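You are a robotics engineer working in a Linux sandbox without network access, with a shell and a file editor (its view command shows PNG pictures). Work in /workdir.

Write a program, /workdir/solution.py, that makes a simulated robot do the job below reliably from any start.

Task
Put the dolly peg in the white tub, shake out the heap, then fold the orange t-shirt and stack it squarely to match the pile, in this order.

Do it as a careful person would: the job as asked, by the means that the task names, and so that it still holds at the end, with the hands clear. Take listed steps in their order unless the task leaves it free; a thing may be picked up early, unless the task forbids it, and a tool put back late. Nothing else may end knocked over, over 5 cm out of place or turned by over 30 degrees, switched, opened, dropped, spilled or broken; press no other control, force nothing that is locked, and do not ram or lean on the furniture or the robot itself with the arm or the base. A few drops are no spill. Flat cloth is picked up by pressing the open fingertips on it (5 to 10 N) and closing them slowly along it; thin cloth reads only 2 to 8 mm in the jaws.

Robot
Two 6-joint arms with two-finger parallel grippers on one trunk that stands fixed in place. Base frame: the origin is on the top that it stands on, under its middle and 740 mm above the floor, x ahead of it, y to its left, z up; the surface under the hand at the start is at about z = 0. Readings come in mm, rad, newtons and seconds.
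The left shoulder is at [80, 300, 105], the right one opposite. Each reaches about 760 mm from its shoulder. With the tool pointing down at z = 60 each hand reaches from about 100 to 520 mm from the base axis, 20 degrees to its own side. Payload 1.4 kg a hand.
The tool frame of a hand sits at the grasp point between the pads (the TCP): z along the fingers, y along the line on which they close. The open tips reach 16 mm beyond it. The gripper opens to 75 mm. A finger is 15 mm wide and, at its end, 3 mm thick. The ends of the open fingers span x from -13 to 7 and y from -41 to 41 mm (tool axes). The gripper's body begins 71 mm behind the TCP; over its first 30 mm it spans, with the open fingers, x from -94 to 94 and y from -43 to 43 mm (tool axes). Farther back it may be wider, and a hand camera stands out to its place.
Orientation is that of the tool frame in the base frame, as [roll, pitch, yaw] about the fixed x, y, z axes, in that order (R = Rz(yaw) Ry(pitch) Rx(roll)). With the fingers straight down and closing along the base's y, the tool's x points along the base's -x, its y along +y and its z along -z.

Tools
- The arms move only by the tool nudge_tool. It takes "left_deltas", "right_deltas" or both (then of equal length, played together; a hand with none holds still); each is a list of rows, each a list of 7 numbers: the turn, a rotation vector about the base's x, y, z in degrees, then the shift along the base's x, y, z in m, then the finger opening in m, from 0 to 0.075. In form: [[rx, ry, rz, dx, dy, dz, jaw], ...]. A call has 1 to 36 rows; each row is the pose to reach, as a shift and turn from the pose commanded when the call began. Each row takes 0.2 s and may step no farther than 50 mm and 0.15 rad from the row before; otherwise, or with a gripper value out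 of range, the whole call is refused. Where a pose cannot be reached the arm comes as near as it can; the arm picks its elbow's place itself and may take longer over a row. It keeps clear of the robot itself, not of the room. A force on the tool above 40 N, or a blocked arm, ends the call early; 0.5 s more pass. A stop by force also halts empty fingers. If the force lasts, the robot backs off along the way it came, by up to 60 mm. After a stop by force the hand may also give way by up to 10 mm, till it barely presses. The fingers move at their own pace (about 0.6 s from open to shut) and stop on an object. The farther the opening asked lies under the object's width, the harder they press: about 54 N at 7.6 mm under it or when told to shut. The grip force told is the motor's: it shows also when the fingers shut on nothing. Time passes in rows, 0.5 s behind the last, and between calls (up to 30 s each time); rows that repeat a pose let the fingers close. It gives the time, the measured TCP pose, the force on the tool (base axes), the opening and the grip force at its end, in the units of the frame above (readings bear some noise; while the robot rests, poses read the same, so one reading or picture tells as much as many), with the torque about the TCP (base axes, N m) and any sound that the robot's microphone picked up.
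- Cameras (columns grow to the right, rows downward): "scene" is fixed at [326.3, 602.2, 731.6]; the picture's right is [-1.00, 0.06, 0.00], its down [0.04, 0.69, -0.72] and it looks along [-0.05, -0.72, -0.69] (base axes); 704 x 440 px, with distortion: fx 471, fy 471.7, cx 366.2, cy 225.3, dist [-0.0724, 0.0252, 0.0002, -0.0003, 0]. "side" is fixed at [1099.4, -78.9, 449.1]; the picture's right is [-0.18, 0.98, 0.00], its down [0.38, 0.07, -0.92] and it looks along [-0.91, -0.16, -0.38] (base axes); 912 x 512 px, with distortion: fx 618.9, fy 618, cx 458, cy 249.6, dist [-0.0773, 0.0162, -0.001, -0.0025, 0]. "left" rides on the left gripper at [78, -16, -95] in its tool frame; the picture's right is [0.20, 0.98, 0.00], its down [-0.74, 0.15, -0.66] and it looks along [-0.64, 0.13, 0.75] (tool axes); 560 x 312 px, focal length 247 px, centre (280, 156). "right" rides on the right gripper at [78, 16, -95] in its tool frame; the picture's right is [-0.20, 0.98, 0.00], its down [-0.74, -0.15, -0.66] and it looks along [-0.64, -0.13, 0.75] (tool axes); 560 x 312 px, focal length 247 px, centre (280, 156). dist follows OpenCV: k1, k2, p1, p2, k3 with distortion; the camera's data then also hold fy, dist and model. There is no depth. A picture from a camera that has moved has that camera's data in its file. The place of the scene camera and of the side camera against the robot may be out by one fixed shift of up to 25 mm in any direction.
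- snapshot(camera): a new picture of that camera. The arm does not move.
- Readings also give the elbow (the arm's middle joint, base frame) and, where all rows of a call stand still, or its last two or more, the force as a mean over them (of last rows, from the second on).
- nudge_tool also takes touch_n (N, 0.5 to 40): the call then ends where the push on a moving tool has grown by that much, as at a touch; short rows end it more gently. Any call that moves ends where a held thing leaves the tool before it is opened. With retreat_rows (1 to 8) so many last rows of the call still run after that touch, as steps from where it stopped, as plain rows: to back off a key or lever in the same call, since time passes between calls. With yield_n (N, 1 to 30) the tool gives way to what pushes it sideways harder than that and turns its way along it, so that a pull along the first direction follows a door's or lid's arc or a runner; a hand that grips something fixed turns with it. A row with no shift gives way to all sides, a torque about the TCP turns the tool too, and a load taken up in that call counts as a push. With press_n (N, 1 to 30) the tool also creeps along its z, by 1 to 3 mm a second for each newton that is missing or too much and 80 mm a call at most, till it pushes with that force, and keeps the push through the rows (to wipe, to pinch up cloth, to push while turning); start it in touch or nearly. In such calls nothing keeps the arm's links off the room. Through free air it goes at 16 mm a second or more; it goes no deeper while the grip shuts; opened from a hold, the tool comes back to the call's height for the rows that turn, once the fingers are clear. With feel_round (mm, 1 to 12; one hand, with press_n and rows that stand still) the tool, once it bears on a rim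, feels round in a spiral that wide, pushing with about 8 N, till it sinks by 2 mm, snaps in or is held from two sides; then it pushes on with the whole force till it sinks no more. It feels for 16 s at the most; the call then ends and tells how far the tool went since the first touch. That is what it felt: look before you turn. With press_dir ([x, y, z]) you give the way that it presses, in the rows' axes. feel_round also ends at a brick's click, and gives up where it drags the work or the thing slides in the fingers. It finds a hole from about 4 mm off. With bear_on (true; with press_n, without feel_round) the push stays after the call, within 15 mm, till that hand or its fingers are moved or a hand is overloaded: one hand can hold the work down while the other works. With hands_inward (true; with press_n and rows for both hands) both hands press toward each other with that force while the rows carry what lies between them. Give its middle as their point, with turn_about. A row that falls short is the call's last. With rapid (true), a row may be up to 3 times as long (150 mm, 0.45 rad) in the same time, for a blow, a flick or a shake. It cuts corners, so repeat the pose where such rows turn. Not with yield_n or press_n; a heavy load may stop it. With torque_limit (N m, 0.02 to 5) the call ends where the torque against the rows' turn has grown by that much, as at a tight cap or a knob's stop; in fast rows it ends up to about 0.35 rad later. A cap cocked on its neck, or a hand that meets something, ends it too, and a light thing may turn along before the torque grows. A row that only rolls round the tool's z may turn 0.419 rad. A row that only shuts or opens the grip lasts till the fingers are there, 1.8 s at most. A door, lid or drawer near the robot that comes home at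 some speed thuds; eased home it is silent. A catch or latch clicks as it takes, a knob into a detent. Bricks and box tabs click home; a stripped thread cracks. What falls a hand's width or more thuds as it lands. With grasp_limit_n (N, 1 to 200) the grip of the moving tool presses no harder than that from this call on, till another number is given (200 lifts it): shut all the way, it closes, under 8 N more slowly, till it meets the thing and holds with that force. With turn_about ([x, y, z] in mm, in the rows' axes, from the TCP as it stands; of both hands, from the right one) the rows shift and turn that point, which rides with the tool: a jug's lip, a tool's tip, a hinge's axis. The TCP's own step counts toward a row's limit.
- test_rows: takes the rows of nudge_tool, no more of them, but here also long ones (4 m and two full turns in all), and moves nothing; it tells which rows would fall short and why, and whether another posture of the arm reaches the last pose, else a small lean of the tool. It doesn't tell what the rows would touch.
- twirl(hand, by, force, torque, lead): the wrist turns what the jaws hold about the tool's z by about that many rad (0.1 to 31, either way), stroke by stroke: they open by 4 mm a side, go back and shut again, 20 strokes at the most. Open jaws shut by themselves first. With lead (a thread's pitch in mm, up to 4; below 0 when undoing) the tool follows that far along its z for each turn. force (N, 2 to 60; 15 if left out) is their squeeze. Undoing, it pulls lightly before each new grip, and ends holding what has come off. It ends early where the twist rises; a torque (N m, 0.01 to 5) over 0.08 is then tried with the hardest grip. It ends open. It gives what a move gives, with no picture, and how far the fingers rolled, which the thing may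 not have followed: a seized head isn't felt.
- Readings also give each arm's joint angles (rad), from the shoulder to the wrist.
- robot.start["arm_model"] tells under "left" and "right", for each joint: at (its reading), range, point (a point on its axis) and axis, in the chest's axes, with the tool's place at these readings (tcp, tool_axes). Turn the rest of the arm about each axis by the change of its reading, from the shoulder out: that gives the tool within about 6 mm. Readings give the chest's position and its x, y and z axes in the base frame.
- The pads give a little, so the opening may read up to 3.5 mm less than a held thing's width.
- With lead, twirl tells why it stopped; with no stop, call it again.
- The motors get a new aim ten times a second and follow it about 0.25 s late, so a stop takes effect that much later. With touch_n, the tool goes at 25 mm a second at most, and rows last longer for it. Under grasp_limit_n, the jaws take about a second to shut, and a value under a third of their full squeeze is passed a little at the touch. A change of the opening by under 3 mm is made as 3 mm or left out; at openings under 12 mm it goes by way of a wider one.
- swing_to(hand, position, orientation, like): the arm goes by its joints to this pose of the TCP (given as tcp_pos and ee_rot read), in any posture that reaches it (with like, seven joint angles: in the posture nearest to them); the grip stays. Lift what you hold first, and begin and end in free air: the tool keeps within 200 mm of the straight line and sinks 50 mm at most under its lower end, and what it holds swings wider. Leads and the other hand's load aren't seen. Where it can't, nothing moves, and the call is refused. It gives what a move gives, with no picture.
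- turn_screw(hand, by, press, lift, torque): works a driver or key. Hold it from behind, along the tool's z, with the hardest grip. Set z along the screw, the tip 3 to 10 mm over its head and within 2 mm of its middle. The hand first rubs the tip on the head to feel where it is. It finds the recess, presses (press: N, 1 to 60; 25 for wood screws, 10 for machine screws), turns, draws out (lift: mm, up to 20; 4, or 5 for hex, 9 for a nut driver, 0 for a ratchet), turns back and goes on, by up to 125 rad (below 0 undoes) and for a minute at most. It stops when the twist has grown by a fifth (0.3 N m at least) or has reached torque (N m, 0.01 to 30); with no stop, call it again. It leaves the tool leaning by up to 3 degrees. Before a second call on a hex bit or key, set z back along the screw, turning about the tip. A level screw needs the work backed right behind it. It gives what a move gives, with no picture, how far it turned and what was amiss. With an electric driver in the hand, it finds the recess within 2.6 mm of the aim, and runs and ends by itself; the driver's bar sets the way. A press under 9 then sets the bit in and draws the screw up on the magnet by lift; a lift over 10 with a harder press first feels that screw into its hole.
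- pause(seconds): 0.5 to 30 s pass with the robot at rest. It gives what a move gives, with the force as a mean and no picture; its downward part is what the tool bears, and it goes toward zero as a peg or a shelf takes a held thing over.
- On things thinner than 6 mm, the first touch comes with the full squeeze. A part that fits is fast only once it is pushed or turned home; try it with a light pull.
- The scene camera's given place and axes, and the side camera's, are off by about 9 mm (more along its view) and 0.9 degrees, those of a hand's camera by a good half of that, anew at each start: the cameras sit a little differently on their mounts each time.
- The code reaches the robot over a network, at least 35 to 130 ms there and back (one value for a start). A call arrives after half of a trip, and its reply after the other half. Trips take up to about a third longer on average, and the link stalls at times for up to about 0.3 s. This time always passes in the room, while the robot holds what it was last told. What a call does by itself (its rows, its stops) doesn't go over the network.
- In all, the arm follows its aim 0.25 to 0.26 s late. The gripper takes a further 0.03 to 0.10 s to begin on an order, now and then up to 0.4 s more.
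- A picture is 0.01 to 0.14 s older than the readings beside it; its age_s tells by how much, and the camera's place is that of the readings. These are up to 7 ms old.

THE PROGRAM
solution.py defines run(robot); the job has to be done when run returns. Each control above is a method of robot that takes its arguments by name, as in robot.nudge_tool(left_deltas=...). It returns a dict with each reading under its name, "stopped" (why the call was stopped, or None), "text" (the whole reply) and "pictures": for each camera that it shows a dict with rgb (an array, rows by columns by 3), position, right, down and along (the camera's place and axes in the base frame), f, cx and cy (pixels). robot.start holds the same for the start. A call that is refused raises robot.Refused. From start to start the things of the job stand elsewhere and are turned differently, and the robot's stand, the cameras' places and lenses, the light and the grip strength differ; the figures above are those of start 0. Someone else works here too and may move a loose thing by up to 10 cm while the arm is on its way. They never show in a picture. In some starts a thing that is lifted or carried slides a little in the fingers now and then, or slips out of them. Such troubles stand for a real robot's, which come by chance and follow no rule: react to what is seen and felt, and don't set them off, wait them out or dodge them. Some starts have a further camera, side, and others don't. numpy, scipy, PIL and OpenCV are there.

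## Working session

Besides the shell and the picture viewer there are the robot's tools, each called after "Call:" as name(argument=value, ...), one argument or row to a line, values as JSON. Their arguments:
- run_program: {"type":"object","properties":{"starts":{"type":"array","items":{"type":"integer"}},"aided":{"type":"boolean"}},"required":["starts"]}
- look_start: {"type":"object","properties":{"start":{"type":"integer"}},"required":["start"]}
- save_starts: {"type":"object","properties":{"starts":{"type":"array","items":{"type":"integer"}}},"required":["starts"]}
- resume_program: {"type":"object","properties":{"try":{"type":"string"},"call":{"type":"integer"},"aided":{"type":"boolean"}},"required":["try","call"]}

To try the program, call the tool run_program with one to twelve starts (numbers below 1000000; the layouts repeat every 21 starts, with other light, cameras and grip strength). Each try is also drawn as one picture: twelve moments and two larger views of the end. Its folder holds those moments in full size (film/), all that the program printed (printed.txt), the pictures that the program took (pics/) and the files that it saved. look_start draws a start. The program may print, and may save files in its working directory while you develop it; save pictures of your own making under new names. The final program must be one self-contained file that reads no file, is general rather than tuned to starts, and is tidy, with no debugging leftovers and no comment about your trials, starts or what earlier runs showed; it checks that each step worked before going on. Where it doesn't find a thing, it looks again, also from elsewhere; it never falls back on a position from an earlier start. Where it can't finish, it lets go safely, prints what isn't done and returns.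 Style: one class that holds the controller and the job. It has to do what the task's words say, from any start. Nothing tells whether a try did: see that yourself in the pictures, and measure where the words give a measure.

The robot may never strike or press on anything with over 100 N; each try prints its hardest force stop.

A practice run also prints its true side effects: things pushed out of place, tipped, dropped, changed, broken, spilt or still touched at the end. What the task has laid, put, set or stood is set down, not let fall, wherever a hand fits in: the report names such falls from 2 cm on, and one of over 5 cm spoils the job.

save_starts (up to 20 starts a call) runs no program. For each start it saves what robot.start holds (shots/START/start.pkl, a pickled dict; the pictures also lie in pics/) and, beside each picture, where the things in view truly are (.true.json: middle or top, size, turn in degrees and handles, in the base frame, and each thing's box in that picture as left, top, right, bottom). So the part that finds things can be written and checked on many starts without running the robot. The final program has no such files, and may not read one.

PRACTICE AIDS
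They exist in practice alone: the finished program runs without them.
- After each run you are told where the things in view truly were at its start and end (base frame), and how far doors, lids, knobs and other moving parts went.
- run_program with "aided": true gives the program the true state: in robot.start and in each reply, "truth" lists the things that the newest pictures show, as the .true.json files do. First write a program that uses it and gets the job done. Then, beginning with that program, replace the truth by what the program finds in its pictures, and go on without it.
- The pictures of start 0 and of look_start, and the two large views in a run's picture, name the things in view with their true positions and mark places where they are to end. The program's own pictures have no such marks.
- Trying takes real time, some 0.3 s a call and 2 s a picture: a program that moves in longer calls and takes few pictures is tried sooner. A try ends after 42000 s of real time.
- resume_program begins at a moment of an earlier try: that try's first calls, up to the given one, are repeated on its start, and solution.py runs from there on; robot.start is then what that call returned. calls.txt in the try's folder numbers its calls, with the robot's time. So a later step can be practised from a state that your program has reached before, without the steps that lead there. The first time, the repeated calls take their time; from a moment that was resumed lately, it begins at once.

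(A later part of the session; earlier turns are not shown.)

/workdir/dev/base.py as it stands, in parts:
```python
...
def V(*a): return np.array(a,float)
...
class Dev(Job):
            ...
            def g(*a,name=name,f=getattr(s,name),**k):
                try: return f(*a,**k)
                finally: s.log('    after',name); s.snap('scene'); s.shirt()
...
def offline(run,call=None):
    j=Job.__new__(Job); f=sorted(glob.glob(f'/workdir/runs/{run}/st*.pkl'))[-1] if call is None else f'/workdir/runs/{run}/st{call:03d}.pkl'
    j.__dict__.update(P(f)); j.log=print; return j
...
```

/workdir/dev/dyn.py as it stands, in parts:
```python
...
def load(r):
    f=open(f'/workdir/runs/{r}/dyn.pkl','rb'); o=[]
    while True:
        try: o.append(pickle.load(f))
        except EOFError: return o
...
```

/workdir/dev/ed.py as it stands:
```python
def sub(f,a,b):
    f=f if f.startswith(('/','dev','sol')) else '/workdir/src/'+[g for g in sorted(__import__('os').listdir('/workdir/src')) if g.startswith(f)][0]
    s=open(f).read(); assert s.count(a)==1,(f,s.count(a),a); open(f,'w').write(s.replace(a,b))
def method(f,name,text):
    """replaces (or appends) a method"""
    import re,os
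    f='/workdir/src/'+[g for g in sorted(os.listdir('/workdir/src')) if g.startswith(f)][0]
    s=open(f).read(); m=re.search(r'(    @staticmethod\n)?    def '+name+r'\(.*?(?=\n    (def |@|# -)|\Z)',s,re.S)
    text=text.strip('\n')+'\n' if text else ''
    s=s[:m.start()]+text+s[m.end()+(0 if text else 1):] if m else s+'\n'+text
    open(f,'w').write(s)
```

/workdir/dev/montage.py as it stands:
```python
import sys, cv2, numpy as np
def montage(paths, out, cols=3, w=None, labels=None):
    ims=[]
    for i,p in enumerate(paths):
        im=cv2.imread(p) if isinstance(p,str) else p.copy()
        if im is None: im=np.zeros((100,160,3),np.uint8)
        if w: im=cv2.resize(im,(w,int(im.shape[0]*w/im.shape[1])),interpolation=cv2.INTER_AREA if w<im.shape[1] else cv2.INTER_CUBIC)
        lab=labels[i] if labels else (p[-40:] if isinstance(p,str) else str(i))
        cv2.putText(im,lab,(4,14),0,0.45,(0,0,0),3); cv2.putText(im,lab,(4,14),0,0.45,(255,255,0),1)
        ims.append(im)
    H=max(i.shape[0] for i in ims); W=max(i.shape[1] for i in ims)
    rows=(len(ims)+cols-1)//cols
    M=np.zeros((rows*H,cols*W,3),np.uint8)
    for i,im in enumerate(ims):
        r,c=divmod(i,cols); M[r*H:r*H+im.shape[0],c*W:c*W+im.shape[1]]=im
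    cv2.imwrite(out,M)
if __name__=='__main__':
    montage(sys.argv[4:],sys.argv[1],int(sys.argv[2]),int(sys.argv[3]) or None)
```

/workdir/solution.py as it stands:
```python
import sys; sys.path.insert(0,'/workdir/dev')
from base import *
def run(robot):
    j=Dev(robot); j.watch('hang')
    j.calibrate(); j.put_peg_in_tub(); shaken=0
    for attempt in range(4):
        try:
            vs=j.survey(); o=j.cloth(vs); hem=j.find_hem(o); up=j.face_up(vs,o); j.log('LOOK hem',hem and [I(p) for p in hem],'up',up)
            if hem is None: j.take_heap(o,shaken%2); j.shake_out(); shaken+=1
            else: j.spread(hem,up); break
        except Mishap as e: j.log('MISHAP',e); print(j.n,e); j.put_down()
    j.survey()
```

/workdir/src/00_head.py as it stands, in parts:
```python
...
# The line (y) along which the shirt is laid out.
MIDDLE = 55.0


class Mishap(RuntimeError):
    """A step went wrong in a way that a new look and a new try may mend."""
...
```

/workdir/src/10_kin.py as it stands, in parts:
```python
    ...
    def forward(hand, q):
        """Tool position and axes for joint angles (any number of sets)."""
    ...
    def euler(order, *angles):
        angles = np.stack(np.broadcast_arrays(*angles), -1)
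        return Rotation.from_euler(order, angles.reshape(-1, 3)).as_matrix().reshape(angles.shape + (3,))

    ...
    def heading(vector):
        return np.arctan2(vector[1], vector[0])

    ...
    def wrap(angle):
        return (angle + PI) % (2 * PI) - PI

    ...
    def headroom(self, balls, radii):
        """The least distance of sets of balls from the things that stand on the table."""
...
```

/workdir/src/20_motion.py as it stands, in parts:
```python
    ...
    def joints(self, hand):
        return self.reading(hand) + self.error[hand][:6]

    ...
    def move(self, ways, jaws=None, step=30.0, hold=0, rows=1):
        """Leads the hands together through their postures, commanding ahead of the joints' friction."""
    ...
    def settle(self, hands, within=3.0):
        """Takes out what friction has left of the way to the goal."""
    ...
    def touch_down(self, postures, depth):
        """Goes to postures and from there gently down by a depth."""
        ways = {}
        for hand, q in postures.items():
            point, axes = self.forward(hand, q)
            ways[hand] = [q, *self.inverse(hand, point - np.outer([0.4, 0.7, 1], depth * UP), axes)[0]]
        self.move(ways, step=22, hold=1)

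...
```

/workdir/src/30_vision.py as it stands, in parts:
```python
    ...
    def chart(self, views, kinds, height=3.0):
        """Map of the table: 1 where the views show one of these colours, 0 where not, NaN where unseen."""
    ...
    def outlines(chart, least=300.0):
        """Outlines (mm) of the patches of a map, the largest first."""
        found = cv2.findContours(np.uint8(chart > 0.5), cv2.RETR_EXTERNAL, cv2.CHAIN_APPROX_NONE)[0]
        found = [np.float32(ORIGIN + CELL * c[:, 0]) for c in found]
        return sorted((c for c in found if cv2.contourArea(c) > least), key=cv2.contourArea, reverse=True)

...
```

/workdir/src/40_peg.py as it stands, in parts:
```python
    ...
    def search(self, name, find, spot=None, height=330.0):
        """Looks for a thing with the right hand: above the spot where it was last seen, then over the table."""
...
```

View /workdir/view/a.png

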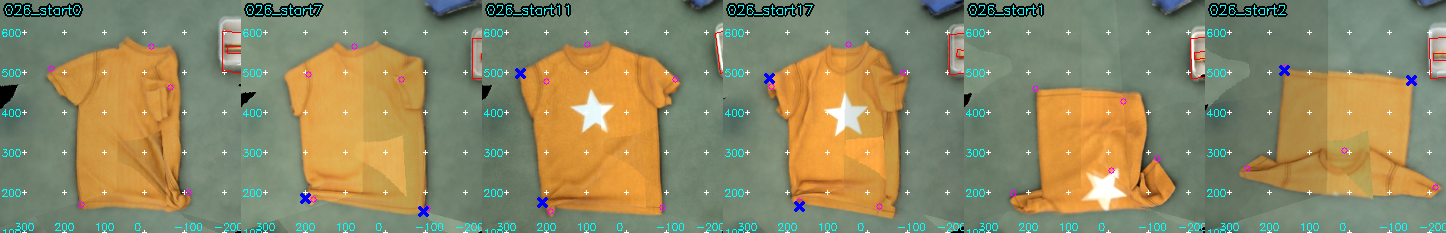

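```bash
cd /workdir; python3 - <<'E'
import json,glob,numpy as np
for k in range(21):
    f=glob.glob(f'shots/{k}/pics/*scene*.true.json')[0]; t=json.load(open(f))
    t=t if isinstance(t,list) else t.get('things',t)
    for a in t:
        if a['name'].startswith('orange'):
            if k==0: print(a)
            I=lambda v:'('+','.join(str(int(round(x))) for x in v)+')'
            print(k,*map(I,a['own_corners']),'neck',I(a['neck']))
E
grep -n "refind\|after hang" -A0 runs/026_start0/log.txt | head; grep "own" runs/026_start*/log.txt | cut -c1-150 | head -30
```

```text
{'name': 'orange t-shirt', 'centre': [254.0, -203.0, 32.0], 'corners': [[210.0, -301.0, 2.0], [354.0, -133.0, 4.0], [306.0, -102.0, 3.0], [137.0, -251.0, 8.0]], 'top_z': 111.0, 'own_corners': [[250.0, -124.0, 1.0], [259.0, -196.0, 1.0], [156.0, -252.0, 1.0], [331.0, -148.0, 1.0]], 'lies_open': 0.21, 'neck': [232.0, -287.0, 5.0], 'box': [315, 172, 407, 244]}
0 (250,-124,1) (259,-196,1) (156,-252,1) (331,-148,1) neck (232,-287,5)
1 (240,-276,1) (231,-204,1) (334,-148,1) (159,-252,1) neck (258,-113,5)
2 (250,-124,1) (259,-196,1) (156,-252,1) (331,-148,1) neck (232,-287,5)
3 (250,-124,1) (259,-196,1) (156,-252,1) (331,-148,1) neck (232,-287,5)
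4 (240,-276,1) (231,-204,1) (334,-148,1) (159,-252,1) neck (258,-113,5)
5 (250,-124,1) (259,-196,1) (156,-252,1) (331,-148,1) neck (232,-287,5)
6 (250,-124,1) (259,-196,1) (156,-252,1) (331,-148,1) neck (232,-287,5)
7 (250,-124,1) (259,-196,1) (156,-252,1) (331,-148,1) neck (232,-287,5)
8 (250,-124,1) (259,-196,1) (156,-252,1) (331,-148,1) neck (232,-287,5)
9 (240,-276,1) (231,-204,1) (334,-148,1) (159,-252,1) neck (258,-113,5)
10 (250,-124,1) (259,-196,1) (156,-252,1) (331,-148,1) neck (232,-287,5)
11 (240,-276,1) (231,-204,1) (334,-148,1) (159,-252,1) neck (258,-113,5)
12 (240,-276,1) (231,-204,1) (334,-148,1) (159,-252,1) neck (258,-113,5)
13 (250,-124,1) (259,-196,1) (156,-252,1) (331,-148,1) neck (232,-287,5)
14 (250,-124,1) (259,-196,1) (156,-252,1) (331,-148,1) neck (232,-287,5)
15 (240,-276,1) (231,-204,1) (334,-148,1) (159,-252,1) neck (258,-113,5)
16 (240,-276,1) (231,-204,1) (334,-148,1) (159,-252,1) neck (258,-113,5)
17 (240,-276,1) (231,-204,1) (334,-148,1) (159,-252,1) neck (258,-113,5)
18 (240,-276,1) (231,-204,1) (334,-148,1) (159,-252,1) neck (258,-113,5)
19 (250,-124,1) (259,-196,1) (156,-252,1) (331,-148,1) neck (232,-287,5)
20 (250,-124,1) (259,-196,1) (156,-252,1) (331,-148,1) neck (232,-287,5)
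39:    refind left (352,-128) (-11,-8)
--
48:    refind right (262,-164) (11,-1)
--
67:    after hang
--
84:    refind left (482,-142) (7,-18)
--
92:    refind right (506,176) (13,6)
--
runs/026_start0/log.txt:[35] touch_down<take_peg t=33/32  |r (446,-221,18) e(-1,2,10) F(2,0,8) w=36.0
runs/026_start0/log.txt:[47] touch_down<put_peg_in_tub t=49/51  |r (560,-258,28) e(2,0,6) F(4,-1,2) w=16.7
runs/026_start0/log.txt:[69] touch_down<pinch t=73/110  |l (326,-144,26) e(0,1,18) F(2,-6,8) w=40.5
runs/026_start0/log.txt:[79] touch_down<pinch t=87/284  |r (272,-158,18) e(-5,-1,12) F(-4,-3,20) w=39.4
runs/026_start0/log.txt:    own (353,185,148) (331,-114,158) (327,-206,420) (344,286,423) neck (349,41,360) open 0.16 top 444.0 box (329,-211,417) (34
runs/026_start0/log.txt:[117] touch_down<pinch t=143/787  |l (467,-140,26) e(1,-2,21) F(3,-4,8) w=35.7
runs/026_start0/log.txt:[125] touch_down<pinch t=157/896  |r (495,165,25) e(1,5,21) F(1,1,3) w=36.4
runs/026_start0/log.txt:    own (335,-76,451) (340,189,444) (333,214,89) (400,-80,147) neck (343,-6,54) open 0.14 top 458.0 box (319,-104,454) (410,-8
runs/026_start1/log.txt:[35] touch_down<take_peg t=32/31  |r (434,-278,31) e(-4,1,23) F(2,-2,17) w=35.9
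runs/026_start1/log.txt:[53] touch_down<take_peg t=52/47  |r (415,-329,16) e(-1,-1,8) F(1,1,9) w=35.9
runs/026_start1/log.txt:[65] touch_down<put_peg_in_tub t=66/64  |r (531,-275,26) e(2,1,4) F(1,-1,4) w=15.6
runs/026_start1/log.txt:[87] touch_down<pinch t=90/113  |l (334,-160,22) e(0,-5,15) F(0,-3,2) w=40.5
runs/026_start1/log.txt:[97] touch_down<pinch t=105/267  |r (213,-224,18) e(-4,-2,10) F(-2,0,17) w=39.8
runs/026_start1/log.txt:    own (335,94,290) (349,125,402) (341,309,418) (334,-210,423) neck (331,59,370) open 0.22 top 454.0 box (336,-215,418) (334,
runs/026_start1/log.txt:[134] touch_down<pinch t=167/833  |l (508,-89,18) e(4,-5,12) F(6,-5,5) w=35.4
runs/026_start1/log.txt:[142] touch_down<pinch t=183/997  |r (459,213,31) e(1,7,27) F(0,0,7) w=36.1
runs/026_start1/log.txt:[146] put_down t=188/1054  |l (244,133,26) e(-2,0,3) F(2,-2,4) w=2.6
runs/026_start1/log.txt:[147] release<put_down t=190/1068  |l (251,132,25) e(5,-1,1) F(3,-2,2) w=44.4 |r (459,205,59) e(2,-1,22) F(-2,-2,0) w=45.1
runs/026_start1/log.txt:[148] release<put_down t=191/1077  |l (249,131,79) e(3,-2,1) F(1,0,-1) w=44.4 |r (459,203,70) e(1,-3,-22) F(2,1,-2) w=45.1
runs/026_start1/log.txt:[160] touch_down<pinch t=205/1107  |r (232,-114,21) e(-2,-3,14) F(-3,0,19) w=35.2 |l (183,188,16) e(-2,2,9) F(-4,0,17) w=35.4
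runs/026_start1/log.txt:    own (362,-42,260) (455,150,229) (341,244,434) (370,-98,389) neck (344,-13,406) open 0.25 top 495.0 box (376,-146,417) (455
runs/026_start11/log.txt:[35] touch_down<take_peg t=32/31  |r (437,-237,16) e(0,-1,8) F(1,1,7) w=35.6
runs/026_start11/log.txt:[47] touch_down<put_peg_in_tub t=46/50  |r (549,-296,23) e(1,0,4) F(7,-2,6) w=16.4
runs/026_start11/log.txt:[69] touch_down<pinch t=70/104  |l (328,-152,26) e(-1,0,18) F(1,-5,7) w=40.0
runs/026_start11/log.txt:[79] touch_down<pinch t=86/314  |r (201,-227,18) e(-3,-3,10) F(-3,2,17) w=39.2
runs/026_start11/log.txt:    own (325,-101,160) (321,204,142) (333,304,428) (336,-200,420) neck (332,60,365) open 0.14 top 445.0 box (332,-202,425) (3
runs/026_start11/log.txt:[114] touch_down<pinch t=141/796  |l (482,-120,22) e(5,-4,16) F(5,-4,6) w=35.6
runs/026_start11/log.txt:[122] touch_down<pinch t=156/919  |r (487,161,20) e(3,2,16) F(5,4,6) w=35.6
runs/026_start11/log.txt:    own (328,164,460) (332,-73,457) (372,-133,125) (307,191,103) neck (367,76,46) open 0.16 top 461.0 box (362,-145,132) (388
runs/026_start17/log.txt:[35] touch_down<take_peg t=32/31  |r (446,-273,11) e(-1,-1,3) F(-1,0,3) w=36.1
```

```bash
cd /workdir; ls runs/023_start0 | grep -v "^p[0-9]\|^st" ; ls runs | head -60 | tr '\n' ' '; ls dev; for r in runs/02[1-4]_start1; do echo == $r; tail -n 25 $r/log.txt | cut -c1-170; done
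```

```text
calls.txt
dyn.pkl
film
film.png
log.txt
pics
printed.txt
solution.py
003_start0 004_start0 005_start0 005_start1 005_start2 005_start4 006_start0 006_start1 006_start2 006_start4 007_start2 008_start2 009_start2 010_start19 010_start2 010_start7 010_start8 011_start1 011_start19 011_start2 011_start7 012_start2 012_start3 013_start1 013_start16 013_start17 013_start3 013_start5 014_start0 014_start1 014_start17 014_start2 014_start3 014_start4 015_start0 015_start1 015_start17 015_start2 015_start3 015_start4 016_start1 017_start1 018_start1 019_start1 020_start1 021_start1 022_start1 023_start0 023_start1 023_start12 023_start2 023_start4 023_start5 024_start1 025_start0 025_start1 025_start12 025_start17 025_start2 025_start4 __pycache__
base.py
cal.pkl
cal.py
cal2.py
cal3.py
col.py
coll.py
cov.py
design.py
design2.py
dry.py
dyn.py
ed.py
kin.py
lab.py
last.sh
lib.py
looks.py
mock.py
montage.py
orth.py
ov.py
show.py
sides.py
sv.py
touch.py
trk.py
== runs/021_start1
[212]  t=267/2  |l (233,364,339) e(-1,-9,3) F(0,-2,2) w=0.0
[213]  t=269/4  |r (447,-32,67) e(0,0,-2) F(1,-1,1) w=64.9
[214] touch_down t=271/5  |r (449,-29,40) e(2,0,9) F(1,-4,6) w=64.7
contact 1.2845301520116834 -8.755840822137811
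[216]  t=274/26  |r (449,52,42) e(8,-4,12) F(-6,-4,2) w=64.9
[219]  t=276/57  |r (445,41,21) e(3,1,7) F(-2,0,2) w=8.4
[221]  t=277/83  |r (441,79,113) e(1,-1,-8) F(1,0,-2) w=8.4
[223]  t=279/115  |r (440,76,245) e(0,-3,4) F(-7,-4,-4) w=8.4
[226]  t=281/141  |r (443,77,217) e(3,1,-16) F(6,4,-1) w=8.1
== runs/022_start1
[218] pinch t=282/102  |l (376,119,15) e(16,-3,10) F(1,0,8) w=6.6
[219] pinch t=283/114  |l (362,127,39) e(1,5,-1) F(0,-1,-2) w=4.0
[221]  t=286/139  |l (422,113,272) e(-4,3,-5) F(-4,2,-6) w=4.0
[224]  t=289/159  |r (431,-92,173) e(1,-1,-7) F(0,-1,2) w=74.8
[[-0.08 -1.   -0.04]
 [-0.13 -0.02  0.99]
 [-0.99  0.09 -0.12]]
[227]  t=291/178  |r (431,52,228) e(0,-1,4) F(0,0,3) w=74.8
[[ 0.05 -0.99 -0.1 ]
 [-0.04 -0.1   0.99]
 [-1.   -0.05 -0.04]]
[230] set_jaws t=294/199  |r (432,52,228) e(0,0,5) F(-2,0,1) w=5.1
[231] set_jaws t=295/211  |l (422,112,273) e(-4,3,-4) F(1,1,2) w=39.8
[232]  t=296/224  |l (418,173,334) e(-8,3,-3) F(-1,0,-3) w=39.8
[235]  t=298/245  |l (228,369,338) e(-5,-4,2) F(0,0,1) w=39.8
[236]  t=301/271  |r (664,-96,260) e(-3,0,-4) F(-5,-1,-2) w=4.8
[239]  t=304/303  |r (713,-188,153) e(-2,-1,2) F(-8,-1,0) w=4.8
[242]  t=306/331  |r (764,-276,74) e(1,0,8) F(-8,2,1) w=4.6
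[[-0.41  0.22  0.88]
 [ 0.91  0.14  0.39]
 [-0.03  0.97 -0.26]]
[245] set_jaws t=307/344  |r (764,-276,74) e(0,1,7) F(-7,2,2) w=21.8
[246]  t=309/357  |r (674,-316,65) e(0,-1,-16) F(5,-1,-2) w=21.8
[247] rise t=310/364  |r (679,-317,178) e(4,-1,8) F(0,1,1) w=21.8
[250]  t=312/367  |r (634,-212,211) e(-1,3,9) F(-3,1,0) w=0.0
== runs/023_start1
[1] calibrate t=1/1  |l (395,293,236) e(-3,0,3) F(-2,0,-2) w=0.0 |r (397,-292,248) e(-2,2,7) F(-1,1,-1) w=0.0
[2] calibrate t=3/2  |l (364,261,194) e(1,-1,-2) F(4,-1,3) w=0.0 |r (366,-263,194) e(4,-1,-1) F(5,1,2) w=0.0
[5] calibrate t=6/5  |l (307,254,265) e(-1,-2,0) F(1,-2,3) w=0.0 |r (307,-255,264) e(0,1,0) F(0,1,1) w=0.0
[8] calibrate t=8/7  |l (542,178,271) e(0,2,-6) F(-3,2,-3) w=0.0 |r (542,-177,275) e(0,-2,-2) F(-5,-4,-3) w=0.0
[11] calibrate t=11/10  |l (270,163,201) e(-4,2,1) F(2,-2,3) w=0.0 |r (270,-166,202) e(-4,-4,1) F(2,1,3) w=0.0
[14] calibrate t=14/13  |l (305,249,198) e(-3,1,0) F(3,1,2) w=0.0 |r (304,-247,198) e(-5,1,0) F(2,0,3) w=0.0
[17] calibrate t=15/15  |l (328,236,269) e(0,0,0) F(2,3,2) w=0.0 |r (327,-235,270) e(-1,1,0) F(2,-1,1) w=0.0
[20] calibrate t=17/16  |l (330,244,368) e(-5,-2,8) F(0,0,-2) w=0.0 |r (330,-112,338) e(-5,4,0) F(-4,1,-3) w=0.0
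start
[24]  t=20/21  |l (232,367,338) e(-1,-7,2) F(0,0,-3) w=0.0
[25] press_drag t=23/22  |r (702,-209,82) e(-3,0,-1) F(0,0,1) w=0.0
[26] settle<press_drag t=24/23  |r (704,-208,86) e(-1,1,3) F(-7,-2,0) w=0.0
[27] touch_down<press_drag t=25/24  |r (706,-206,55) e(1,3,10) F(0,0,2) w=0.0
[28] press<press_drag t=26/25  |r (708,-205,52) e(3,4,20) F(0,0,2) w=0.0
pressed ('blue ', [762.0, -186.0, 31.0], 28.0) ('white', [773.0, -184.0, 10.0], 25.0)
[30] press_drag t=28/28  |r (694,-215,51) e(11,6,20) F(7,1,1) w=0.0
dragged ('blue ', [758.0, -188.0, 30.0], 27.0) ('white', [770.0, -185.0, 10.0], 25.0)
[32] press_drag t=29/32  |r (672,-225,51) e(10,8,19) F(5,1,1) w=0.0
dragged ('blue ', [751.0, -191.0, 30.0], 27.0) ('white', [764.0, -188.0, 10.0], 25.0)
[34] rise<press_drag t=30/34  |r (667,-229,185) e(6,4,15) F(-1,0,0) w=0.0
== runs/024_start1
[212] pinch t=269/3  |l (355,187,68) e(1,1,-1) F(1,0,2) w=75.0 |r (387,-1,75) e(3,2,6) F(3,2,1) w=75.0
    refind left (337,198) (2,2)
    refind right (372,-20) (2,11)
[215] pinch t=270/9  |l (357,189,49) e(1,0,0) F(0,-1,2) w=46.0 |r (389,7,49) e(2,0,0) F(0,-1,2) w=46.2
[216] touch_down<pinch t=272/26  |l (360,188,18) e(4,0,12) F(-1,0,12) w=45.8 |r (389,8,25) e(3,1,19) F(0,-1,13) w=46.2
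[217] press<pinch t=273/36  |l (361,187,18) e(5,-1,10) F(-2,-1,10) w=45.8 |r (389,8,26) e(2,1,17) F(-1,-3,8) w=46.2
[218] pinch t=280/114  |l (368,187,19) e(12,-2,11) F(-2,-1,4) w=6.6 |r (394,12,28) e(7,5,18) F(-1,-2,6) w=7.7
[219] pinch t=281/124  |l (362,188,38) e(6,0,-1) F(0,-1,-2) w=6.6 |r (390,9,42) e(3,2,2) F(0,0,-1) w=7.7
[221]  t=283/156  |l (432,175,281) e(-3,-1,-1) F(0,-1,-3) w=6.6 |r (432,-19,283) e(-4,-2,2) F(-6,-2,-6) w=7.5
[223]  t=286/181  |l (237,159,282) e(-10,2,0) F(2,0,2) w=6.6 |r (247,-36,282) e(-3,1,-1) F(2,2,3) w=7.5
[225]  t=288/208  |l (379,154,123) e(0,-1,-1) F(0,-1,1) w=6.6 |r (381,-34,123) e(1,0,-1) F(0,0,-1) w=7.5
[227]  t=291/275  |l (483,155,39) e(1,-1,4) F(-8,0,-1) w=6.6 |r (486,-36,43) e(3,0,9) F(-8,-2,-1) w=7.5
[-0.15 -0.56 -0.82] [-0.14  0.61 -0.78]
[229] set_jaws t=297/419  |l (480,155,38) e(-3,0,3) F(-5,0,0) w=34.5 |r (486,-36,45) e(3,1,10) F(2,1,1) w=35.4
[230]  t=298/451  |l (510,181,99) e(-3,0,-6) F(-1,0,-2) w=34.5 |r (513,-62,95) e(0,-1,-9) F(1,0,-1) w=35.4
[231] rise<survey t=299/458  |l (509,180,171) e(-3,0,1) F(0,0,-2) w=34.5 |r (511,-62,167) e(-1,-1,-3) F(6,3,3) w=35.4
[232] survey t=303/461  |l (334,246,362) e(-1,0,2) F(2,0,2) w=0.0 |r (329,-114,334) e(-5,1,-4) F(3,-1,2) w=0.0
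[235] survey t=305/463  |l (386,230,307) e(1,0,-4) F(-3,-1,-4) w=0.0 |r (340,-215,308) e(1,-1,2) F(2,1,1) w=0.0
    own (359,-46,17) (386,206,11) (403,76,6) (420,72,8) neck (333,15,3) open 0.35 top 47.0 box (519,-49,22) (529,168,25) (386,206,11) (356,-61,11)
```

```bash
cd /workdir; cat dev/mock.py dev/show.py; python3 - <<'E'
import json,glob,numpy as np
for k in range(21):
    f=glob.glob(f'shots/{k}/pics/*scene*.true.json')[0]; t=json.load(open(f))
    t=t if isinstance(t,list) else t.get('things',t)
    if k==0: print([a for a in t if not a['name'].startswith('orange')])
E
```

```text
"""kinematic stand-in for the robot: checks row limits and reach"""
import sys,os,pickle,runpy,json,glob
sys.path.insert(0,'/workdir/dev')
from base import *
class Refused(Exception): pass
class Mock:
    Refused=Refused
    def __init__(s,k,state=None):
        s.start=P(f'/workdir/shots/{k}/start.pkl'); s.t=0; s.state=state
        s.truth=json.load(open(f'/workdir/shots/{k}/pics/000_scene.true.json'))['things']; s.start['truth']=s.truth
        s.q={h:np.delete(np.array(s.start[h+'_joint angles']),2) for h in HANDS}; s.jaw={h:75. for h in HANDS}
        if state:
            d=P(f'/workdir/runs/{state[0]}/st{state[1]:03d}.pkl'); s.q,s.jaw=dict(d['command']),dict(d['jaw']); s.start.update(s.reply())
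    def reply(s):
        r={'stopped':None,'text':'left_','time_s':round(s.t,1),'truth':s.truth}
        for h in HANDS: r.update({h+'_contact_force':[0,0,0],h+'_wrist_torque':[0,0,0],h+'_grip_width':max(s.jaw[h],4),h+'_joint angles':list(np.insert(s.q[h],2,0))})
        return r
    def nudge_tool(s,left_deltas=None,right_deltas=None,rapid=False,**kw):
        k=3 if rapid else 1
        for h,rows in (('left',left_deltas),('right',right_deltas)):
            if rows is None: continue
            assert 1<=len(rows)<=36; a=p0,R0=Job.forward(h,s.q[h])
            for i,w in enumerate(rows):
                b=(p0+1000*np.array(w[3:6]),Rotation.from_rotvec(w[:3],degrees=True).as_matrix()@R0)
                assert np.linalg.norm(a[0]-b[0])<=50*k and Rotation.from_matrix(a[1]@b[1].T).magnitude()<=0.15*k and 0<=w[6]<=0.075,(h,i,w)
                q,m=Job.inverse(h,*b); assert m>-0.16,(h,i,b[0],q); a=b; assert 'rapid' not in kw
                low=min((b[0][2]+b[1][2]@BODY.T).min(),b[0][2]+20)
                if low<3: print('low',h,I(b[0]),round(low),file=sys.stderr)
            s.q[h]=q; s.jaw[h]=1000*rows[-1][6]; n=len(rows)
        s.t+=0.2*n+0.5
        return s.reply()
    def pause(s,seconds): s.t+=seconds; return s.reply()
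    def snapshot(s,camera):
        pic=s.start['pictures'].get(camera,s.start['pictures']['left'])
        if s.state and camera in HANDS:
            f=[f for f in sorted(glob.glob(f'/workdir/runs/{s.state[0]}/p*_{camera}.pkl')) if abs(P(f)['reading'][camera]-s.q[camera]).max()<0.08 and int(f.split('/')[-1][1:4])<=s.state[1]]
            if f: pic=P(f[-1])
        return {'pictures':{camera:pic},'truth':s.truth,'stopped':None,'text':''}
if __name__=='__main__':
    state=(sys.argv[2],int(sys.argv[3])) if len(sys.argv)>3 else None
    for k in sys.argv[1].split(','):
        d=f'/tmp/mock_start{k}'; os.makedirs(d,exist_ok=True); os.chdir(d)
        m=Mock(int(k)%21,state); runpy.run_path('/workdir/solution.py')['run'](m); print('mock ok',k,round(m.t),'s',file=sys.stderr)
"""show.py z x0,x1 y0,y1 scale files... : rectified views (x up, y left) with truth"""
import sys; sys.path.insert(0,'/workdir/dev')
from base import *
from montage import montage
def disp(im,x=(0,998),y=(-420,418),k=1,truth=None,marks=(),lines=()):
    im=np.nan_to_num(im); im=np.uint8(np.clip(im if im.ndim==3 else np.dstack([im*255]*3),0,255))
    im=im[int((y[0]+420)/2):int((y[1]+420)/2)+1,int(x[0]/2):int(x[1]/2)+1].transpose(1,0,2)[::-1,::-1,::-1]
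    im=cv2.resize(im,None,fx=k,fy=k,interpolation=cv2.INTER_CUBIC).copy()
    px=lambda p:(int(((y[1]-p[1])/2+.5)*k),int(((x[1]-p[0])/2+.5)*k))
    for X in range(0,1000,100):
        cv2.putText(im,str(X),(1,px((X,0))[1]+4),0,0.33,(255,255,0),1)
        for Y in range(-400,401,100): cv2.drawMarker(im,px((X,Y)),(255,255,255),0,4,1)
    for Y in range(-400,401,100): cv2.putText(im,str(Y),(px((0,Y))[0]-10,im.shape[0]-3),0,0.33,(255,255,0),1)
    for t in truth or []:
        if 'own_corners' in t:
            for c in t['own_corners']+[t['neck']]: cv2.circle(im,px(c),3,(255,0,255),1)
        elif 'centre' in t and t['centre'][2]>-10:
            R=Job.euler('ZYX',np.radians(t['yaw']),0,0)[:2,:2]; c=np.array([[1,1],[1,-1],[-1,-1],[-1,1]])*np.array(t['size'][:2])/2@R.T+t['centre'][:2]
            cv2.polylines(im,[np.array([px(p) for p in c])],True,(0,0,255),1)
    for m in marks: cv2.drawMarker(im,px(m),(255,0,0),1,9,2)
    for l in lines: cv2.polylines(im,[np.array([px(p) for p in l])],True,(255,0,0),1)
    return im
def draw(f,z,x,y,k):
    j=offline(f.split('/')[-2]); v=asview(f)
    return disp(j.from_above(v,v['rgb'],z),x,y,k,v['truth'])
if __name__=='__main__':
    a=sys.argv; ims=[draw(f,float(a[1]),eval(a[2]),eval(a[3]),float(a[4])) for f in a[5:]]
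    montage(ims,'/workdir/view/a.png',min(len(ims),max(1,1650//ims[0].shape[1])),None,[f[-24:-4] for f in a[5:]])
[{'name': 'dolly peg', 'centre': [442.0, -236.0, 9.0], 'size': [17.0, 110.0, 17.0], 'yaw': -20.0, 'tilt': 0, 'foot_top_z': [0.0, 17.0], 'box': [265, 190, 290, 226]}, {'name': 'dolly tub', 'top': [552.0, -265.0, 4.0], 'size': [94.0, 134.0], 'yaw': -1.0}, {'name': 'white tub', 'centre': [552.0, -265.0, 23.0], 'size': [100.0, 140.0, 45.0], 'yaw': -1.0, 'tilt': 0, 'foot_top_z': [0.0, 45.0], 'box': [201, 170, 256, 224]}, {'name': 'folded blue t-shirt', 'centre': [807.0, -180.0, 31.0], 'size': [189.0, 229.0, 21.0], 'yaw': -5.0, 'tilt': 0, 'foot_top_z': [21.0, 42.0], 'box': [50, 190, 160, 261]}, {'name': 'folded white t-shirt', 'centre': [819.0, -182.0, 10.0], 'size': [189.0, 229.0, 21.0], 'yaw': -7.0, 'tilt': 0, 'foot_top_z': [-2.0, 22.0], 'box': [53, 198, 163, 266]}]
```

```bash
cd /workdir; cat runs/023_start0/solution.py; for k in 0 2 4 5 12; do echo == $k; sed -n '/^start/,$p' runs/023_start$k/log.txt | cut -c1-150 | head -30; done; cat runs/024_start1/solution.py
```

```text
import sys; sys.path.insert(0,'/workdir/dev')
from base import *
def level(az,pitch,roll):
    return Job.euler('ZYZ',az,PI/2+pitch,roll)
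def run(robot):
    j=Dev(robot); k=startno(); T={t['name']:t for t in j.truth}; j.calibrate(); h='right'
    def tell(tag):
        j.snap('scene'); j.log(tag,*[(t['name'][7:12],t['centre'],t['yaw']) for t in j.truth if t['name'].startswith('folded')])
    def frame(name):
        t=T[f'folded {name} t-shirt']; y=np.radians(t['yaw']); return V(*t['centre'][:2]),j.unit(y),y
    def q(name,s,z,w,pitch,roll=PI/2):
        c,o,y=frame(name); R=level(y if k in (0,5) else 0.0,pitch,roll); low=R[:,1]*-np.sign(R[2,1])
        q,m=j.inverse(h,np.append(c+(s-94.5)*o,z)-TIP*R[:,2]-(w/2+3)*low,R); assert m>0,(q,m); return q
    def press_drag(name,s,z,force,far,pitch=0.55):
        j.move({h:[q(name,s,z+100,0,pitch),q(name,s,z+30,0,pitch)]},{h:0},step=70,hold=1); j.settle([h])
        j.touch_down({h:q(name,s,z+14,0,pitch)},22); j.press([h],force); tell('pressed')
        for _ in range(2): j.move(j.shifted({h:np.append(-far/2*frame(name)[1],0)}),step=8,hold=1); tell('dragged')
        j.rise([h])
    try:
        tell('start'); j.move({'left':PARK},step=90)
        if k in (0,5):
            w=60; p=0.5
            j.move({h:[q('white',-25,130,w,p),q('white',-22,30,w,p)]},{h:w},step=70,hold=1)
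            j.touch_down({h:q('white',-22,14,w,p)},22); up=j.place(h)[2]-j.aim(h)[0][2]-8-3*j.give(h)
            j.move({h:q('white',-22,up,w,p)},hold=1); j.view(h)
            for s in (10,35): j.move({h:q('white',s,up,w,p)},step=8 if k==0 else 40,hold=1); tell('wedge'); j.view(h)
            j.move({h:q('white',35,25,w,p)},step=8,hold=1); tell('up'); j.view(h)
        if k in (1,2): press_drag('blue',45,42,3 if k==1 else 12,50)
        if k in (4,12):
            j.move({h:[q('blue',-25,130,0,0.6),q('blue',-22,33,0,0.6)]},{h:0},step=70,hold=1); j.settle([h]); j.view(h)
            j.move({h:q('blue',40,33,0,0.6)},step=8,hold=1); tell('pushed'); j.view(h)
            j.move({h:[q('blue',25,40,0,0.6),q('blue',20,120,0,0.6)]})
            press_drag('white',17,21,5 if k==4 else 15,40,0.6)
    except (RuntimeError,AssertionError) as e: print(repr(e)); j.snap('scene','side')
    j.store()
== 0
start
[24]  t=20/22  |l (231,368,337) e(-2,-6,1) F(0,2,-3) w=0.0
[25]  t=22/24  |r (706,-169,70) e(1,-1,3) F(2,1,2) w=60.2
[26] touch_down t=24/25  |r (708,-168,42) e(3,0,14) F(2,0,3) w=60.2
[27]  t=25/26  |r (710,-168,38) e(5,0,20) F(0,1,5) w=59.8
[29]  t=27/28  |r (740,-166,38) e(3,6,20) F(-8,-2,3) w=59.8
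wedge ('blue ', [817.0, -180.0, 31.0], -6.0) ('white', [831.0, -183.0, 10.0], -8.0)
[32]  t=28/32  |r (764,-169,38) e(2,6,19) F(-11,-1,3) w=59.8
wedge ('blue ', [842.0, -184.0, 31.0], -7.0) ('white', [856.0, -186.0, 10.0], -10.0)
[35]  t=30/35  |r (759,-170,41) e(-3,5,-21) F(-1,0,-2) w=59.8
up ('blue ', [842.0, -184.0, 31.0], -7.0) ('white', [856.0, -186.0, 10.0], -10.0)
== 2
start
[24]  t=20/22  |l (232,367,336) e(-2,-6,0) F(0,1,-3) w=0.0
[25] press_drag t=23/24  |r (700,-260,78) e(-5,-1,-4) F(1,0,1) w=0.0
[26] settle<press_drag t=23/24  |r (701,-261,79) e(-4,-2,-3) F(-8,0,-1) w=0.0
[27] touch_down<press_drag t=25/26  |r (705,-261,53) e(1,-2,8) F(0,0,3) w=0.0
[28] press<press_drag t=26/27  |r (730,-261,42) e(26,-2,79) F(-3,-1,8) w=0.0
pressed ('blue ', [783.0, -239.0, 29.0], 22.0) ('white', [784.0, -238.0, 10.0], 18.0)
[30] press_drag t=28/31  |r (712,-264,42) e(31,4,79) F(7,1,4) w=0.0
dragged ('blue ', [767.0, -242.0, 29.0], 21.0) ('white', [768.0, -241.0, 10.0], 18.0)
[32] press_drag t=29/34  |r (689,-269,42) e(31,7,79) F(9,2,6) w=0.0
dragged ('blue ', [745.0, -247.0, 29.0], 21.0) ('white', [746.0, -246.0, 10.0], 18.0)
[34] rise<press_drag t=31/37  |r (664,-275,186) e(7,1,16) F(0,0,0) w=0.0
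== 4
start
[24]  t=20/22  |l (232,366,337) e(-1,-8,2) F(0,-2,-3) w=0.0
[25]  t=22/24  |r (655,-245,46) e(-1,1,1) F(0,0,2) w=0.0
[27]  t=25/27  |r (714,-228,52) e(-1,-3,7) F(-7,-1,1) w=0.0
pushed ('white', [783.0, -204.0, 10.0], 18.0) ('blue ', [803.0, -197.0, 31.0], 20.0)
[30]  t=26/30  |r (699,-231,133) e(4,0,1) F(0,0,-2) w=0.0
[31] press_drag t=28/31  |r (694,-228,54) e(-4,0,-8) F(1,-1,1) w=0.0
[32] settle<press_drag t=29/31  |r (699,-228,64) e(2,0,1) F(-5,-1,-1) w=0.0
[33] touch_down<press_drag t=30/33  |r (699,-228,34) e(1,0,9) F(0,0,3) w=0.0
[34] press<press_drag t=31/34  |r (708,-226,32) e(10,2,35) F(-3,-1,6) w=0.0
pressed ('white', [787.0, -203.0, 10.0], 18.0) ('blue ', [806.0, -197.0, 31.0], 20.0)
[36] press_drag t=32/37  |r (696,-231,33) e(17,3,36) F(5,1,1) w=0.0
dragged ('white', [784.0, -204.0, 10.0], 18.0) ('blue ', [803.0, -197.0, 31.0], 20.0)
[38] press_drag t=34/39  |r (676,-233,29) e(16,7,32) F(8,2,2) w=0.0
dragged ('white', [784.0, -204.0, 10.0], 18.0) ('blue ', [803.0, -197.0, 31.0], 20.0)
[40] rise<press_drag t=35/41  |r (665,-235,181) e(5,5,11) F(0,0,0) w=0.0
== 5
start
[24]  t=20/22  |l (232,365,338) e(-1,-8,2) F(-1,1,-3) w=0.0
[25]  t=22/24  |r (694,-192,75) e(0,0,8) F(1,0,2) w=60.5
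[26] touch_down t=24/25  |r (699,-191,51) e(5,1,22) F(1,-1,3) w=60.5
[27]  t=25/26  |r (700,-191,51) e(6,1,24) F(1,-1,4) w=60.5
[29]  t=26/28 stopped in row 2 (right hand): the force on the tool passed its limit at 40 N (the readings are from after the stop); the commanded pose
     > stops so far: 1, the hardest at 40 N
     > stopped in row 2 (right hand): the force on the tool passed its limit at 40 N (the readings are from after the stop); the commanded pose is now
== 12
start
[24]  t=22/23  |l (230,367,337) e(-3,-6,1) F(0,0,-3) w=0.0
[25]  t=24/25  |r (634,-196,49) e(-3,0,4) F(1,0,2) w=0.0
[26] settle t=25/26  |r (634,-195,42) e(-2,1,-3) F(-6,-1,1) w=0.0
[28]  t=28/30  |r (696,-186,51) e(-1,-1,6) F(-7,-2,1) w=0.0
pushed ('white', [764.0, -172.0, 10.0], 9.0) ('blue ', [796.0, -168.0, 31.0], 11.0)
[31]  t=29/32  |r (681,-188,132) e(3,0,1) F(-1,0,-2) w=0.0
[32] press_drag t=31/33  |r (672,-185,59) e(-3,0,-4) F(1,-1,1) w=0.0
[33] settle<press_drag t=32/34  |r (677,-184,67) e(1,0,4) F(-6,-1,0) w=0.0
[34] touch_down<press_drag t=33/35  |r (679,-184,41) e(3,1,17) F(-2,0,4) w=0.0
[35] press<press_drag t=35/37  |r (716,-181,54) e(40,4,121) F(-5,-1,16) w=0.0
pressed ('white', [764.0, -172.0, 10.0], 9.0) ('blue ', [797.0, -168.0, 31.0], 11.0)
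[37] press_drag t=37/39 stopped in row 4 (right hand): the arm was blocked (hand on something outside); the commanded pose is now the measured one |r 
     > stops so far: 1
     > stopped in row 4 (right hand): the arm was blocked (hand on something outside); the commanded pose is now the measured one
import sys; sys.path.insert(0,'/workdir/dev')
from base import *
def run(robot):
    j=Dev(robot,('020_start1',211))
    try:
        ahead=j.unit(0.15); left=j.unit(0.15+PI/2); spots={}
        for h,tip in zip(HANDS,(V(337,198),V(372,-20))):
            out=SIDE[h]*left
            spots[h]=j.spot(h,tip,out-ahead,15*ahead-22*out,ahead,-0.5*out)
        j.pinch(spots,46.0); j.snap('side')
        span=np.linalg.norm(j.fingertips('left')-j.fingertips('right'))+5
        A=lambda l:{h:j.leaning(j.tool(SIDE[h]*PI/2,0.55),(l,0)) for h in HANDS}
        j.carry(j.course([j.pair(400,80,100,span),j.pair(440,80,190,span),j.pair(440,80,270,span)],A(0)),hold=1); j.snap('side')
        j.carry(j.course([j.pair(250,60,270,span)],A(0)),hold=2); j.snap('side')
        j.carry(j.course([j.pair(290,60,205,span),j.pair(380,60,110,span)],A(0)),step=30); j.snap('side')
        j.carry(j.course([j.pair(450,60,45,span),j.pair(480,60,22,span)],[A(-0.2),A(-0.4)]),step=25,hold=1); j.snap('side')
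        j.log(j.aim('left')[1][:,2],j.aim('right')[1][:,2])
        j.set_jaws(dict.fromkeys(HANDS,35.))
        a=j.shifted({h:V(20,8*SIDE[h],15) for h in HANDS}); b=j.shifted({h:V(30,25*SIDE[h],70) for h in HANDS}); j.move({h:[a[h],b[h]] for h in HANDS})
        j.survey(); j.snap('side'); j.shirt()
    except RuntimeError as e: print(e); j.snap('scene','side')
    j.store()
```

```bash
cd /workdir; cat > src/80_pile.py <<'E'

    # ---- The pile ----

    def find_pile(self, views, collar=None):
        """The pile, with the heading of its collar: near a given one, else away from the star on its top."""
        for outline in self.outlines(self.chart(views, ['blue'], PILE - 8), 15000):
            pile = self.box(outline)
            if 205 < pile['length'] < 265 and 165 < pile['width'] < 225:
                inside = cv2.fillConvexPoly(np.zeros(GRID, np.uint8), np.int32((cv2.convexHull(outline) - ORIGIN) / CELL), 1)
                star = np.argwhere((self.chart(views, ['white'], PILE) > 0.5) & (cv2.erode(inside, np.ones((15, 15))) > 0))
                if collar is None and len(star) > 50:
                    collar = self.heading(pile['centre'] - ORIGIN - CELL * star.mean(0)[::-1])
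                if collar is not None:
                    pile['along'] = collar + self.wrap(2 * (pile['along'] - collar)) / 2
                    return {**pile, 'height': PILE}
        return None

    def plan_stroke(self, pile, centre, along):
        """The first of a few straight drags of a fingertip that take the pile to a pose: hand, start and end.

        Points in the plane are complex numbers here. The pile trails the fingertip like a trailer.
        """
        rng, half = np.random.default_rng(0), np.array([pile['length'], pile['width']]) / 2
        ring = np.exp(2j * PI * np.arange(24) / 24 + 0j)
        ring = half[0] * np.clip(1.42 * ring.real, -1, 1) + 1j * half[1] * np.clip(1.42 * ring.imag, -1, 1)
        bases = np.array([complex(BASE_X, SIDE[h] * BASE_Y) for h in HANDS])

        def rate(plans):
            middle, turn, cost, firsts = complex(*pile['centre']), np.full(len(plans), pile['along']), 0, []
            for stroke, weight in zip(plans.transpose(1, 2, 0), (0.15, 0.25, 1.0)):
                grip = stroke[0] * (half[0] - 30) + 1j * stroke[1] * (half[1] - 30)
                step = 30 * (stroke[2] + 1j * stroke[3])
                ends = middle + grip * np.exp(1j * turn) + np.outer([0, 5], step)
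                reach = abs(ends[..., None] - bases).max(0)
                cost += 5 * np.maximum(reach.min(1) - REACH, 0) + 0.1 * abs(step) + 0.01 * reach.min(1)
                firsts.append((reach.argmin(1), ends))
                for _ in range(5):
                    arm = grip * np.exp(1j * turn)
                    swing = (arm.conj() * step).imag / (GYRATION ** 2 + abs(arm) ** 2)
                    middle, turn = middle + step - 1j * swing * arm, turn + swing
                    rim = middle[:, None] + np.exp(1j * turn)[:, None] * ring
                    cost += 3 * np.maximum(25 - self.headroom(np.stack([rim.real, rim.imag, 0 * rim.real], -1), 0), 0)
                cost += weight * np.hypot(abs(middle - complex(*centre)), 120 * self.wrap(turn - along))
            return cost, firsts[0]

        best = rng.uniform(-1, 1, (400, 3, 4))
        for spread in 0.5 * 0.88 ** np.arange(24):
            plans = np.r_[best, best[rng.integers(len(best), size=400)] + rng.normal(0, spread, (400, 3, 4))].clip(-1, 1)
            cost, (hands, ends) = rate(plans)
            order = np.argsort(cost)
            best = plans[order[:20]]
        return HANDS[hands[order[0]]], *(np.array([p.real, p.imag]) for p in ends[:, order[0]])

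    def load(self, hand, q, force):
        """How far the joints' command must lie beyond a posture for the tool to push with a force."""
        point, axes = self.forward(hand, q + np.r_[np.zeros((1, 6)), 1e-3 * np.eye(6)])
        tips = point + TIP * axes[..., 2]
        return (tips[1:] - tips[0]) / 1e-3 @ force / STIFFNESS

    def drag(self, hand, start, end, height):
        """Presses the shut fingertips on top of the pile and draws it along."""
        def posture(point, z):
            outward = self.heading(point - [BASE_X, SIDE[hand] * BASE_Y])
            return self.posture(hand, np.append(point, z), self.euler('ZYZ', outward, PI / 2 + 1.0, -SIDE[hand] * PI / 2), ahead=TIP)

        self.move({hand: [posture(start, height + z) for z in (110, 40)]}, {hand: 0.0}, step=90, hold=1)
        self.settle([hand])
        first = posture(start, height)
        self.touch_down({hand: posture(start, height + 16)}, 22.0)
        point, axes = self.forward(hand, self.joints(hand))
        height = point[2] + TIP * axes[2, 2] - 1
        pull = np.append(PULL * (end - start) / np.linalg.norm(end - start), -PRESS)
        way = [posture(p, height) for p in np.linspace(start, end, 2 + int(np.linalg.norm(end - start) / 50))]
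        self.move({hand: [way[0] + self.load(hand, way[0], -PRESS * UP)] + [q + self.load(hand, q, pull) for q in way]}, step=20, hold=1)
        self.move({hand: [way[-1], posture(end, height + 40), posture(end, height + 110)]}, step=45)

    def look_at_pile(self, pile):
        return self.search('pile', lambda views: self.find_pile(views, pile['along']), pile['centre'])

    def move_pile(self, pile, centre, along, within):
        """Brings the pile to a pose, stroke by stroke; gives it as it is seen there."""
        for _ in range(10):
            if np.hypot(np.linalg.norm(pile['centre'] - centre), 120 * self.wrap(pile['along'] - along)) < within:
                break
            hand, start, end = self.plan_stroke(pile, centre, along)
            other = HANDS[hand == 'left']
            self.move({other: PARK}, step=90)
            self.drag(hand, start, end, pile['height'])
            self.move({'left': PARK}, step=90)
            pile = self.look_at_pile(pile)
        return pile
E
python3 - <<'E'
import sys; sys.path.insert(0,'/workdir/dev')
from ed import *
sub('00',"MIDDLE = 55.0\n","""MIDDLE = 55.0
# The pile: its height, how its weight spreads, how far off it can be pressed, and the forces (N) that drag it.
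PILE, GYRATION, REACH, PRESS, PULL = 42.0, 120.0, 715.0, 8.0, 3.0
""")
sub('80',"        first = posture(start, height)\n","")
E
cat > dev/plan.py <<'E'
import sys,json,glob; sys.path.insert(0,'/workdir/dev')
from base import *
def things(k):
    t=json.load(open(glob.glob(f'/workdir/shots/{k}/pics/*scene*.true.json')[0]))['things']; return {a['name']:a for a in t}
def blk(t,long=1):
    return {'centre':V(*t['centre'][:2]),'length':t['size'][1],'width':t['size'][0],'along':np.radians(t['yaw'])+PI/2,'height':t['centre'][2]+t['size'][2]/2}
def sim(p,s,e,G):
    m=complex(*p['centre']); t=p['along']; g=(complex(*s)-m)*np.exp(-1j*t); d=complex(*(e-s))/20
    for _ in range(20):
        a=g*np.exp(1j*t); w=(a.conjugate()*d).imag/(G*G+abs(a)**2); m+=d-1j*w*a; t+=w
    return {**p,'centre':V(m.real,m.imag),'along':t},g
if __name__=='__main__':
  j=offline('026_start7'); rng=np.random.default_rng(1)
  for k in eval(sys.argv[1]):
    T=things(k); j.blocks={'tub':blk(T['white tub']),'packet':{'centre':V(255,55),'length':222,'width':190,'along':0,'height':25}}; p=home=blk(T['folded blue t-shirt']); out=[]
    for c,a,w in ((V(505,20),PI-0.3,18),(home['centre'],home['along'],10)):
        out.append('||'); t0=time.time()
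        for i in range(8):
            err=np.hypot(np.linalg.norm(p['centre']-c),120*j.wrap(p['along']-a))
            if err<w: break
            h,s,e=j.plan_stroke(p,c,a); p,g=sim(p,s+rng.normal(0,4,2),e+rng.normal(0,4,2),100); out.append(h[0]+I([g.real,g.imag])+I(e-s))
        out.append(f'err {err:.0f} {(time.time()-t0)/max(i,1):.1f}s')
    print(k,I(home['centre']),round(np.degrees(home['along'])-90),*out)
E
python3 dev/plan.py 'range(0,21,2)'
```

```text
0 (807,-180) -5 || r(72,63)(-134,147) l(52,-34)(-150,104) l(84,53)(-43,-116) r(-59,9)(-3,18) l(54,-59)(0,4) l(-73,-48)(7,-9) l(2,-55)(-9,1) l(0,0)(-10,-11) err 26 0.6s || l(85,-70)(150,-3) l(81,-20)(150,3) r(81,57)(82,-147) r(-77,59)(-11,10) r(-18,29)(2,-21) r(23,49)(24,7) err 7 0.6s
2 (763,-242) 20 || r(82,-14)(-150,150) r(-84,-41)(-89,143) r(14,15)(-23,17) err 17 0.6s || r(-21,-46)(150,-135) r(82,-8)(120,-149) r(73,64)(-18,-19) r(-2,59)(20,6) err 9 0.6s
4 (777,-206) 20 || r(85,-7)(-150,137) r(21,-57)(-150,83) r(82,59)(-26,1) r(-36,60)(-4,1) err 17 0.6s || r(-37,-54)(150,-150) r(74,9)(135,-112) r(71,22)(2,9) r(3,55)(16,-9) r(77,57)(-4,5) r(-62,58)(9,8) r(44,52)(3,-17) r(10,62)(5,5) err 26 0.7s
6 (763,-157) 5 || r(86,19)(-150,90) r(-36,-45)(-101,141) l(81,-20)(-30,-43) l(-46,-25)(-19,-7) l(17,-51)(7,7) r(7,56)(-1,-2) l(9,-31)(-6,-27) l(64,-36)(3,5) err 25 0.7s || r(-59,-57)(149,-149) r(83,-17)(113,-87) r(-13,65)(34,11) err 10 0.6s
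8 (770,-216) 27 || r(69,-7)(-150,147) r(8,-66)(-148,101) l(72,-26)(-7,10) r(-78,55)(-5,-42) l(-23,-55)(-8,-9) r(73,59)(2,-2) l(27,-66)(6,8) l(45,22)(0,1) err 22 0.8s || r(-21,-35)(150,-150) r(73,-4)(129,-108) r(70,65)(-7,-13) r(-3,40)(11,8) err 8 0.7s
10 (730,-194) 8 || r(81,-27)(-149,150) l(65,-59)(-150,41) l(1,-25)(-12,-9) r(-1,60)(-10,-15) l(83,24)(1,3) r(31,62)(3,20) err 13 0.7s || r(-51,-55)(150,-150) r(55,-23)(90,-119) r(84,62)(-16,-16) err 9 0.7s
12 (762,-174) 11 || r(86,6)(-150,104) r(16,-61)(-150,69) r(46,44)(-5,6) l(-22,-33)(0,13) r(0,53)(8,15) r(33,60)(4,-4) l(-43,-51)(1,13) l(70,39)(-11,-19) err 33 0.8s || r(-48,-61)(150,-148) r(88,3)(122,-94) r(84,32)(-19,4) r(-75,25)(22,2) err 6 0.7s
14 (776,-214) 8 || r(88,8)(-150,150) r(7,-61)(-143,125) l(-18,-45)(-23,-21) l(12,7)(-10,-19) err 17 0.7s || r(-58,-57)(150,-150) r(86,-13)(141,-150) r(-71,53)(36,9) err 8 0.7s
16 (765,-226) -3 || r(91,11)(-129,150) l(68,-61)(-150,111) l(73,-22)(-69,-38) r(18,61)(-10,-3) r(70,48)(1,22) l(13,-6)(7,9) l(59,-47)(-9,-12) l(76,-42)(8,17) err 26 0.8s || r(-49,-65)(150,-150) r(90,-19)(116,-150) r(-39,55)(90,-2) r(88,63)(14,31) r(-85,67)(-45,-12) err 5 0.7s
18 (770,-180) 14 || r(74,3)(-150,150) l(76,-61)(-150,-1) l(-27,-21)(-37,18) r(-78,9)(-1,4) l(55,-25)(4,11) l(72,-31)(-7,0) l(-26,2)(38,-17) r(42,41)(-32,-5) err 48 0.8s || r(-24,-49)(150,-143) r(82,9)(137,-83) r(75,34)(-10,6) r(-62,4)(0,-1) r(84,59)(-3,-13) r(-71,62)(28,12) r(-83,58)(-14,-18) r(35,56)(-2,14) err 17 0.8s
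20 (800,-194) 35 || r(72,8)(-150,150) l(15,-70)(-150,100) l(60,36)(-31,-12) l(8,-65)(1,-15) r(61,58)(-6,5) l(-1,-24)(4,1) r(-55,55)(-1,-3) r(-40,18)(-6,-1) err 26 0.8s || r(-3,-56)(150,-75) r(75,-1)(148,-143) r(58,60)(26,-17) err 4 0.7s
```

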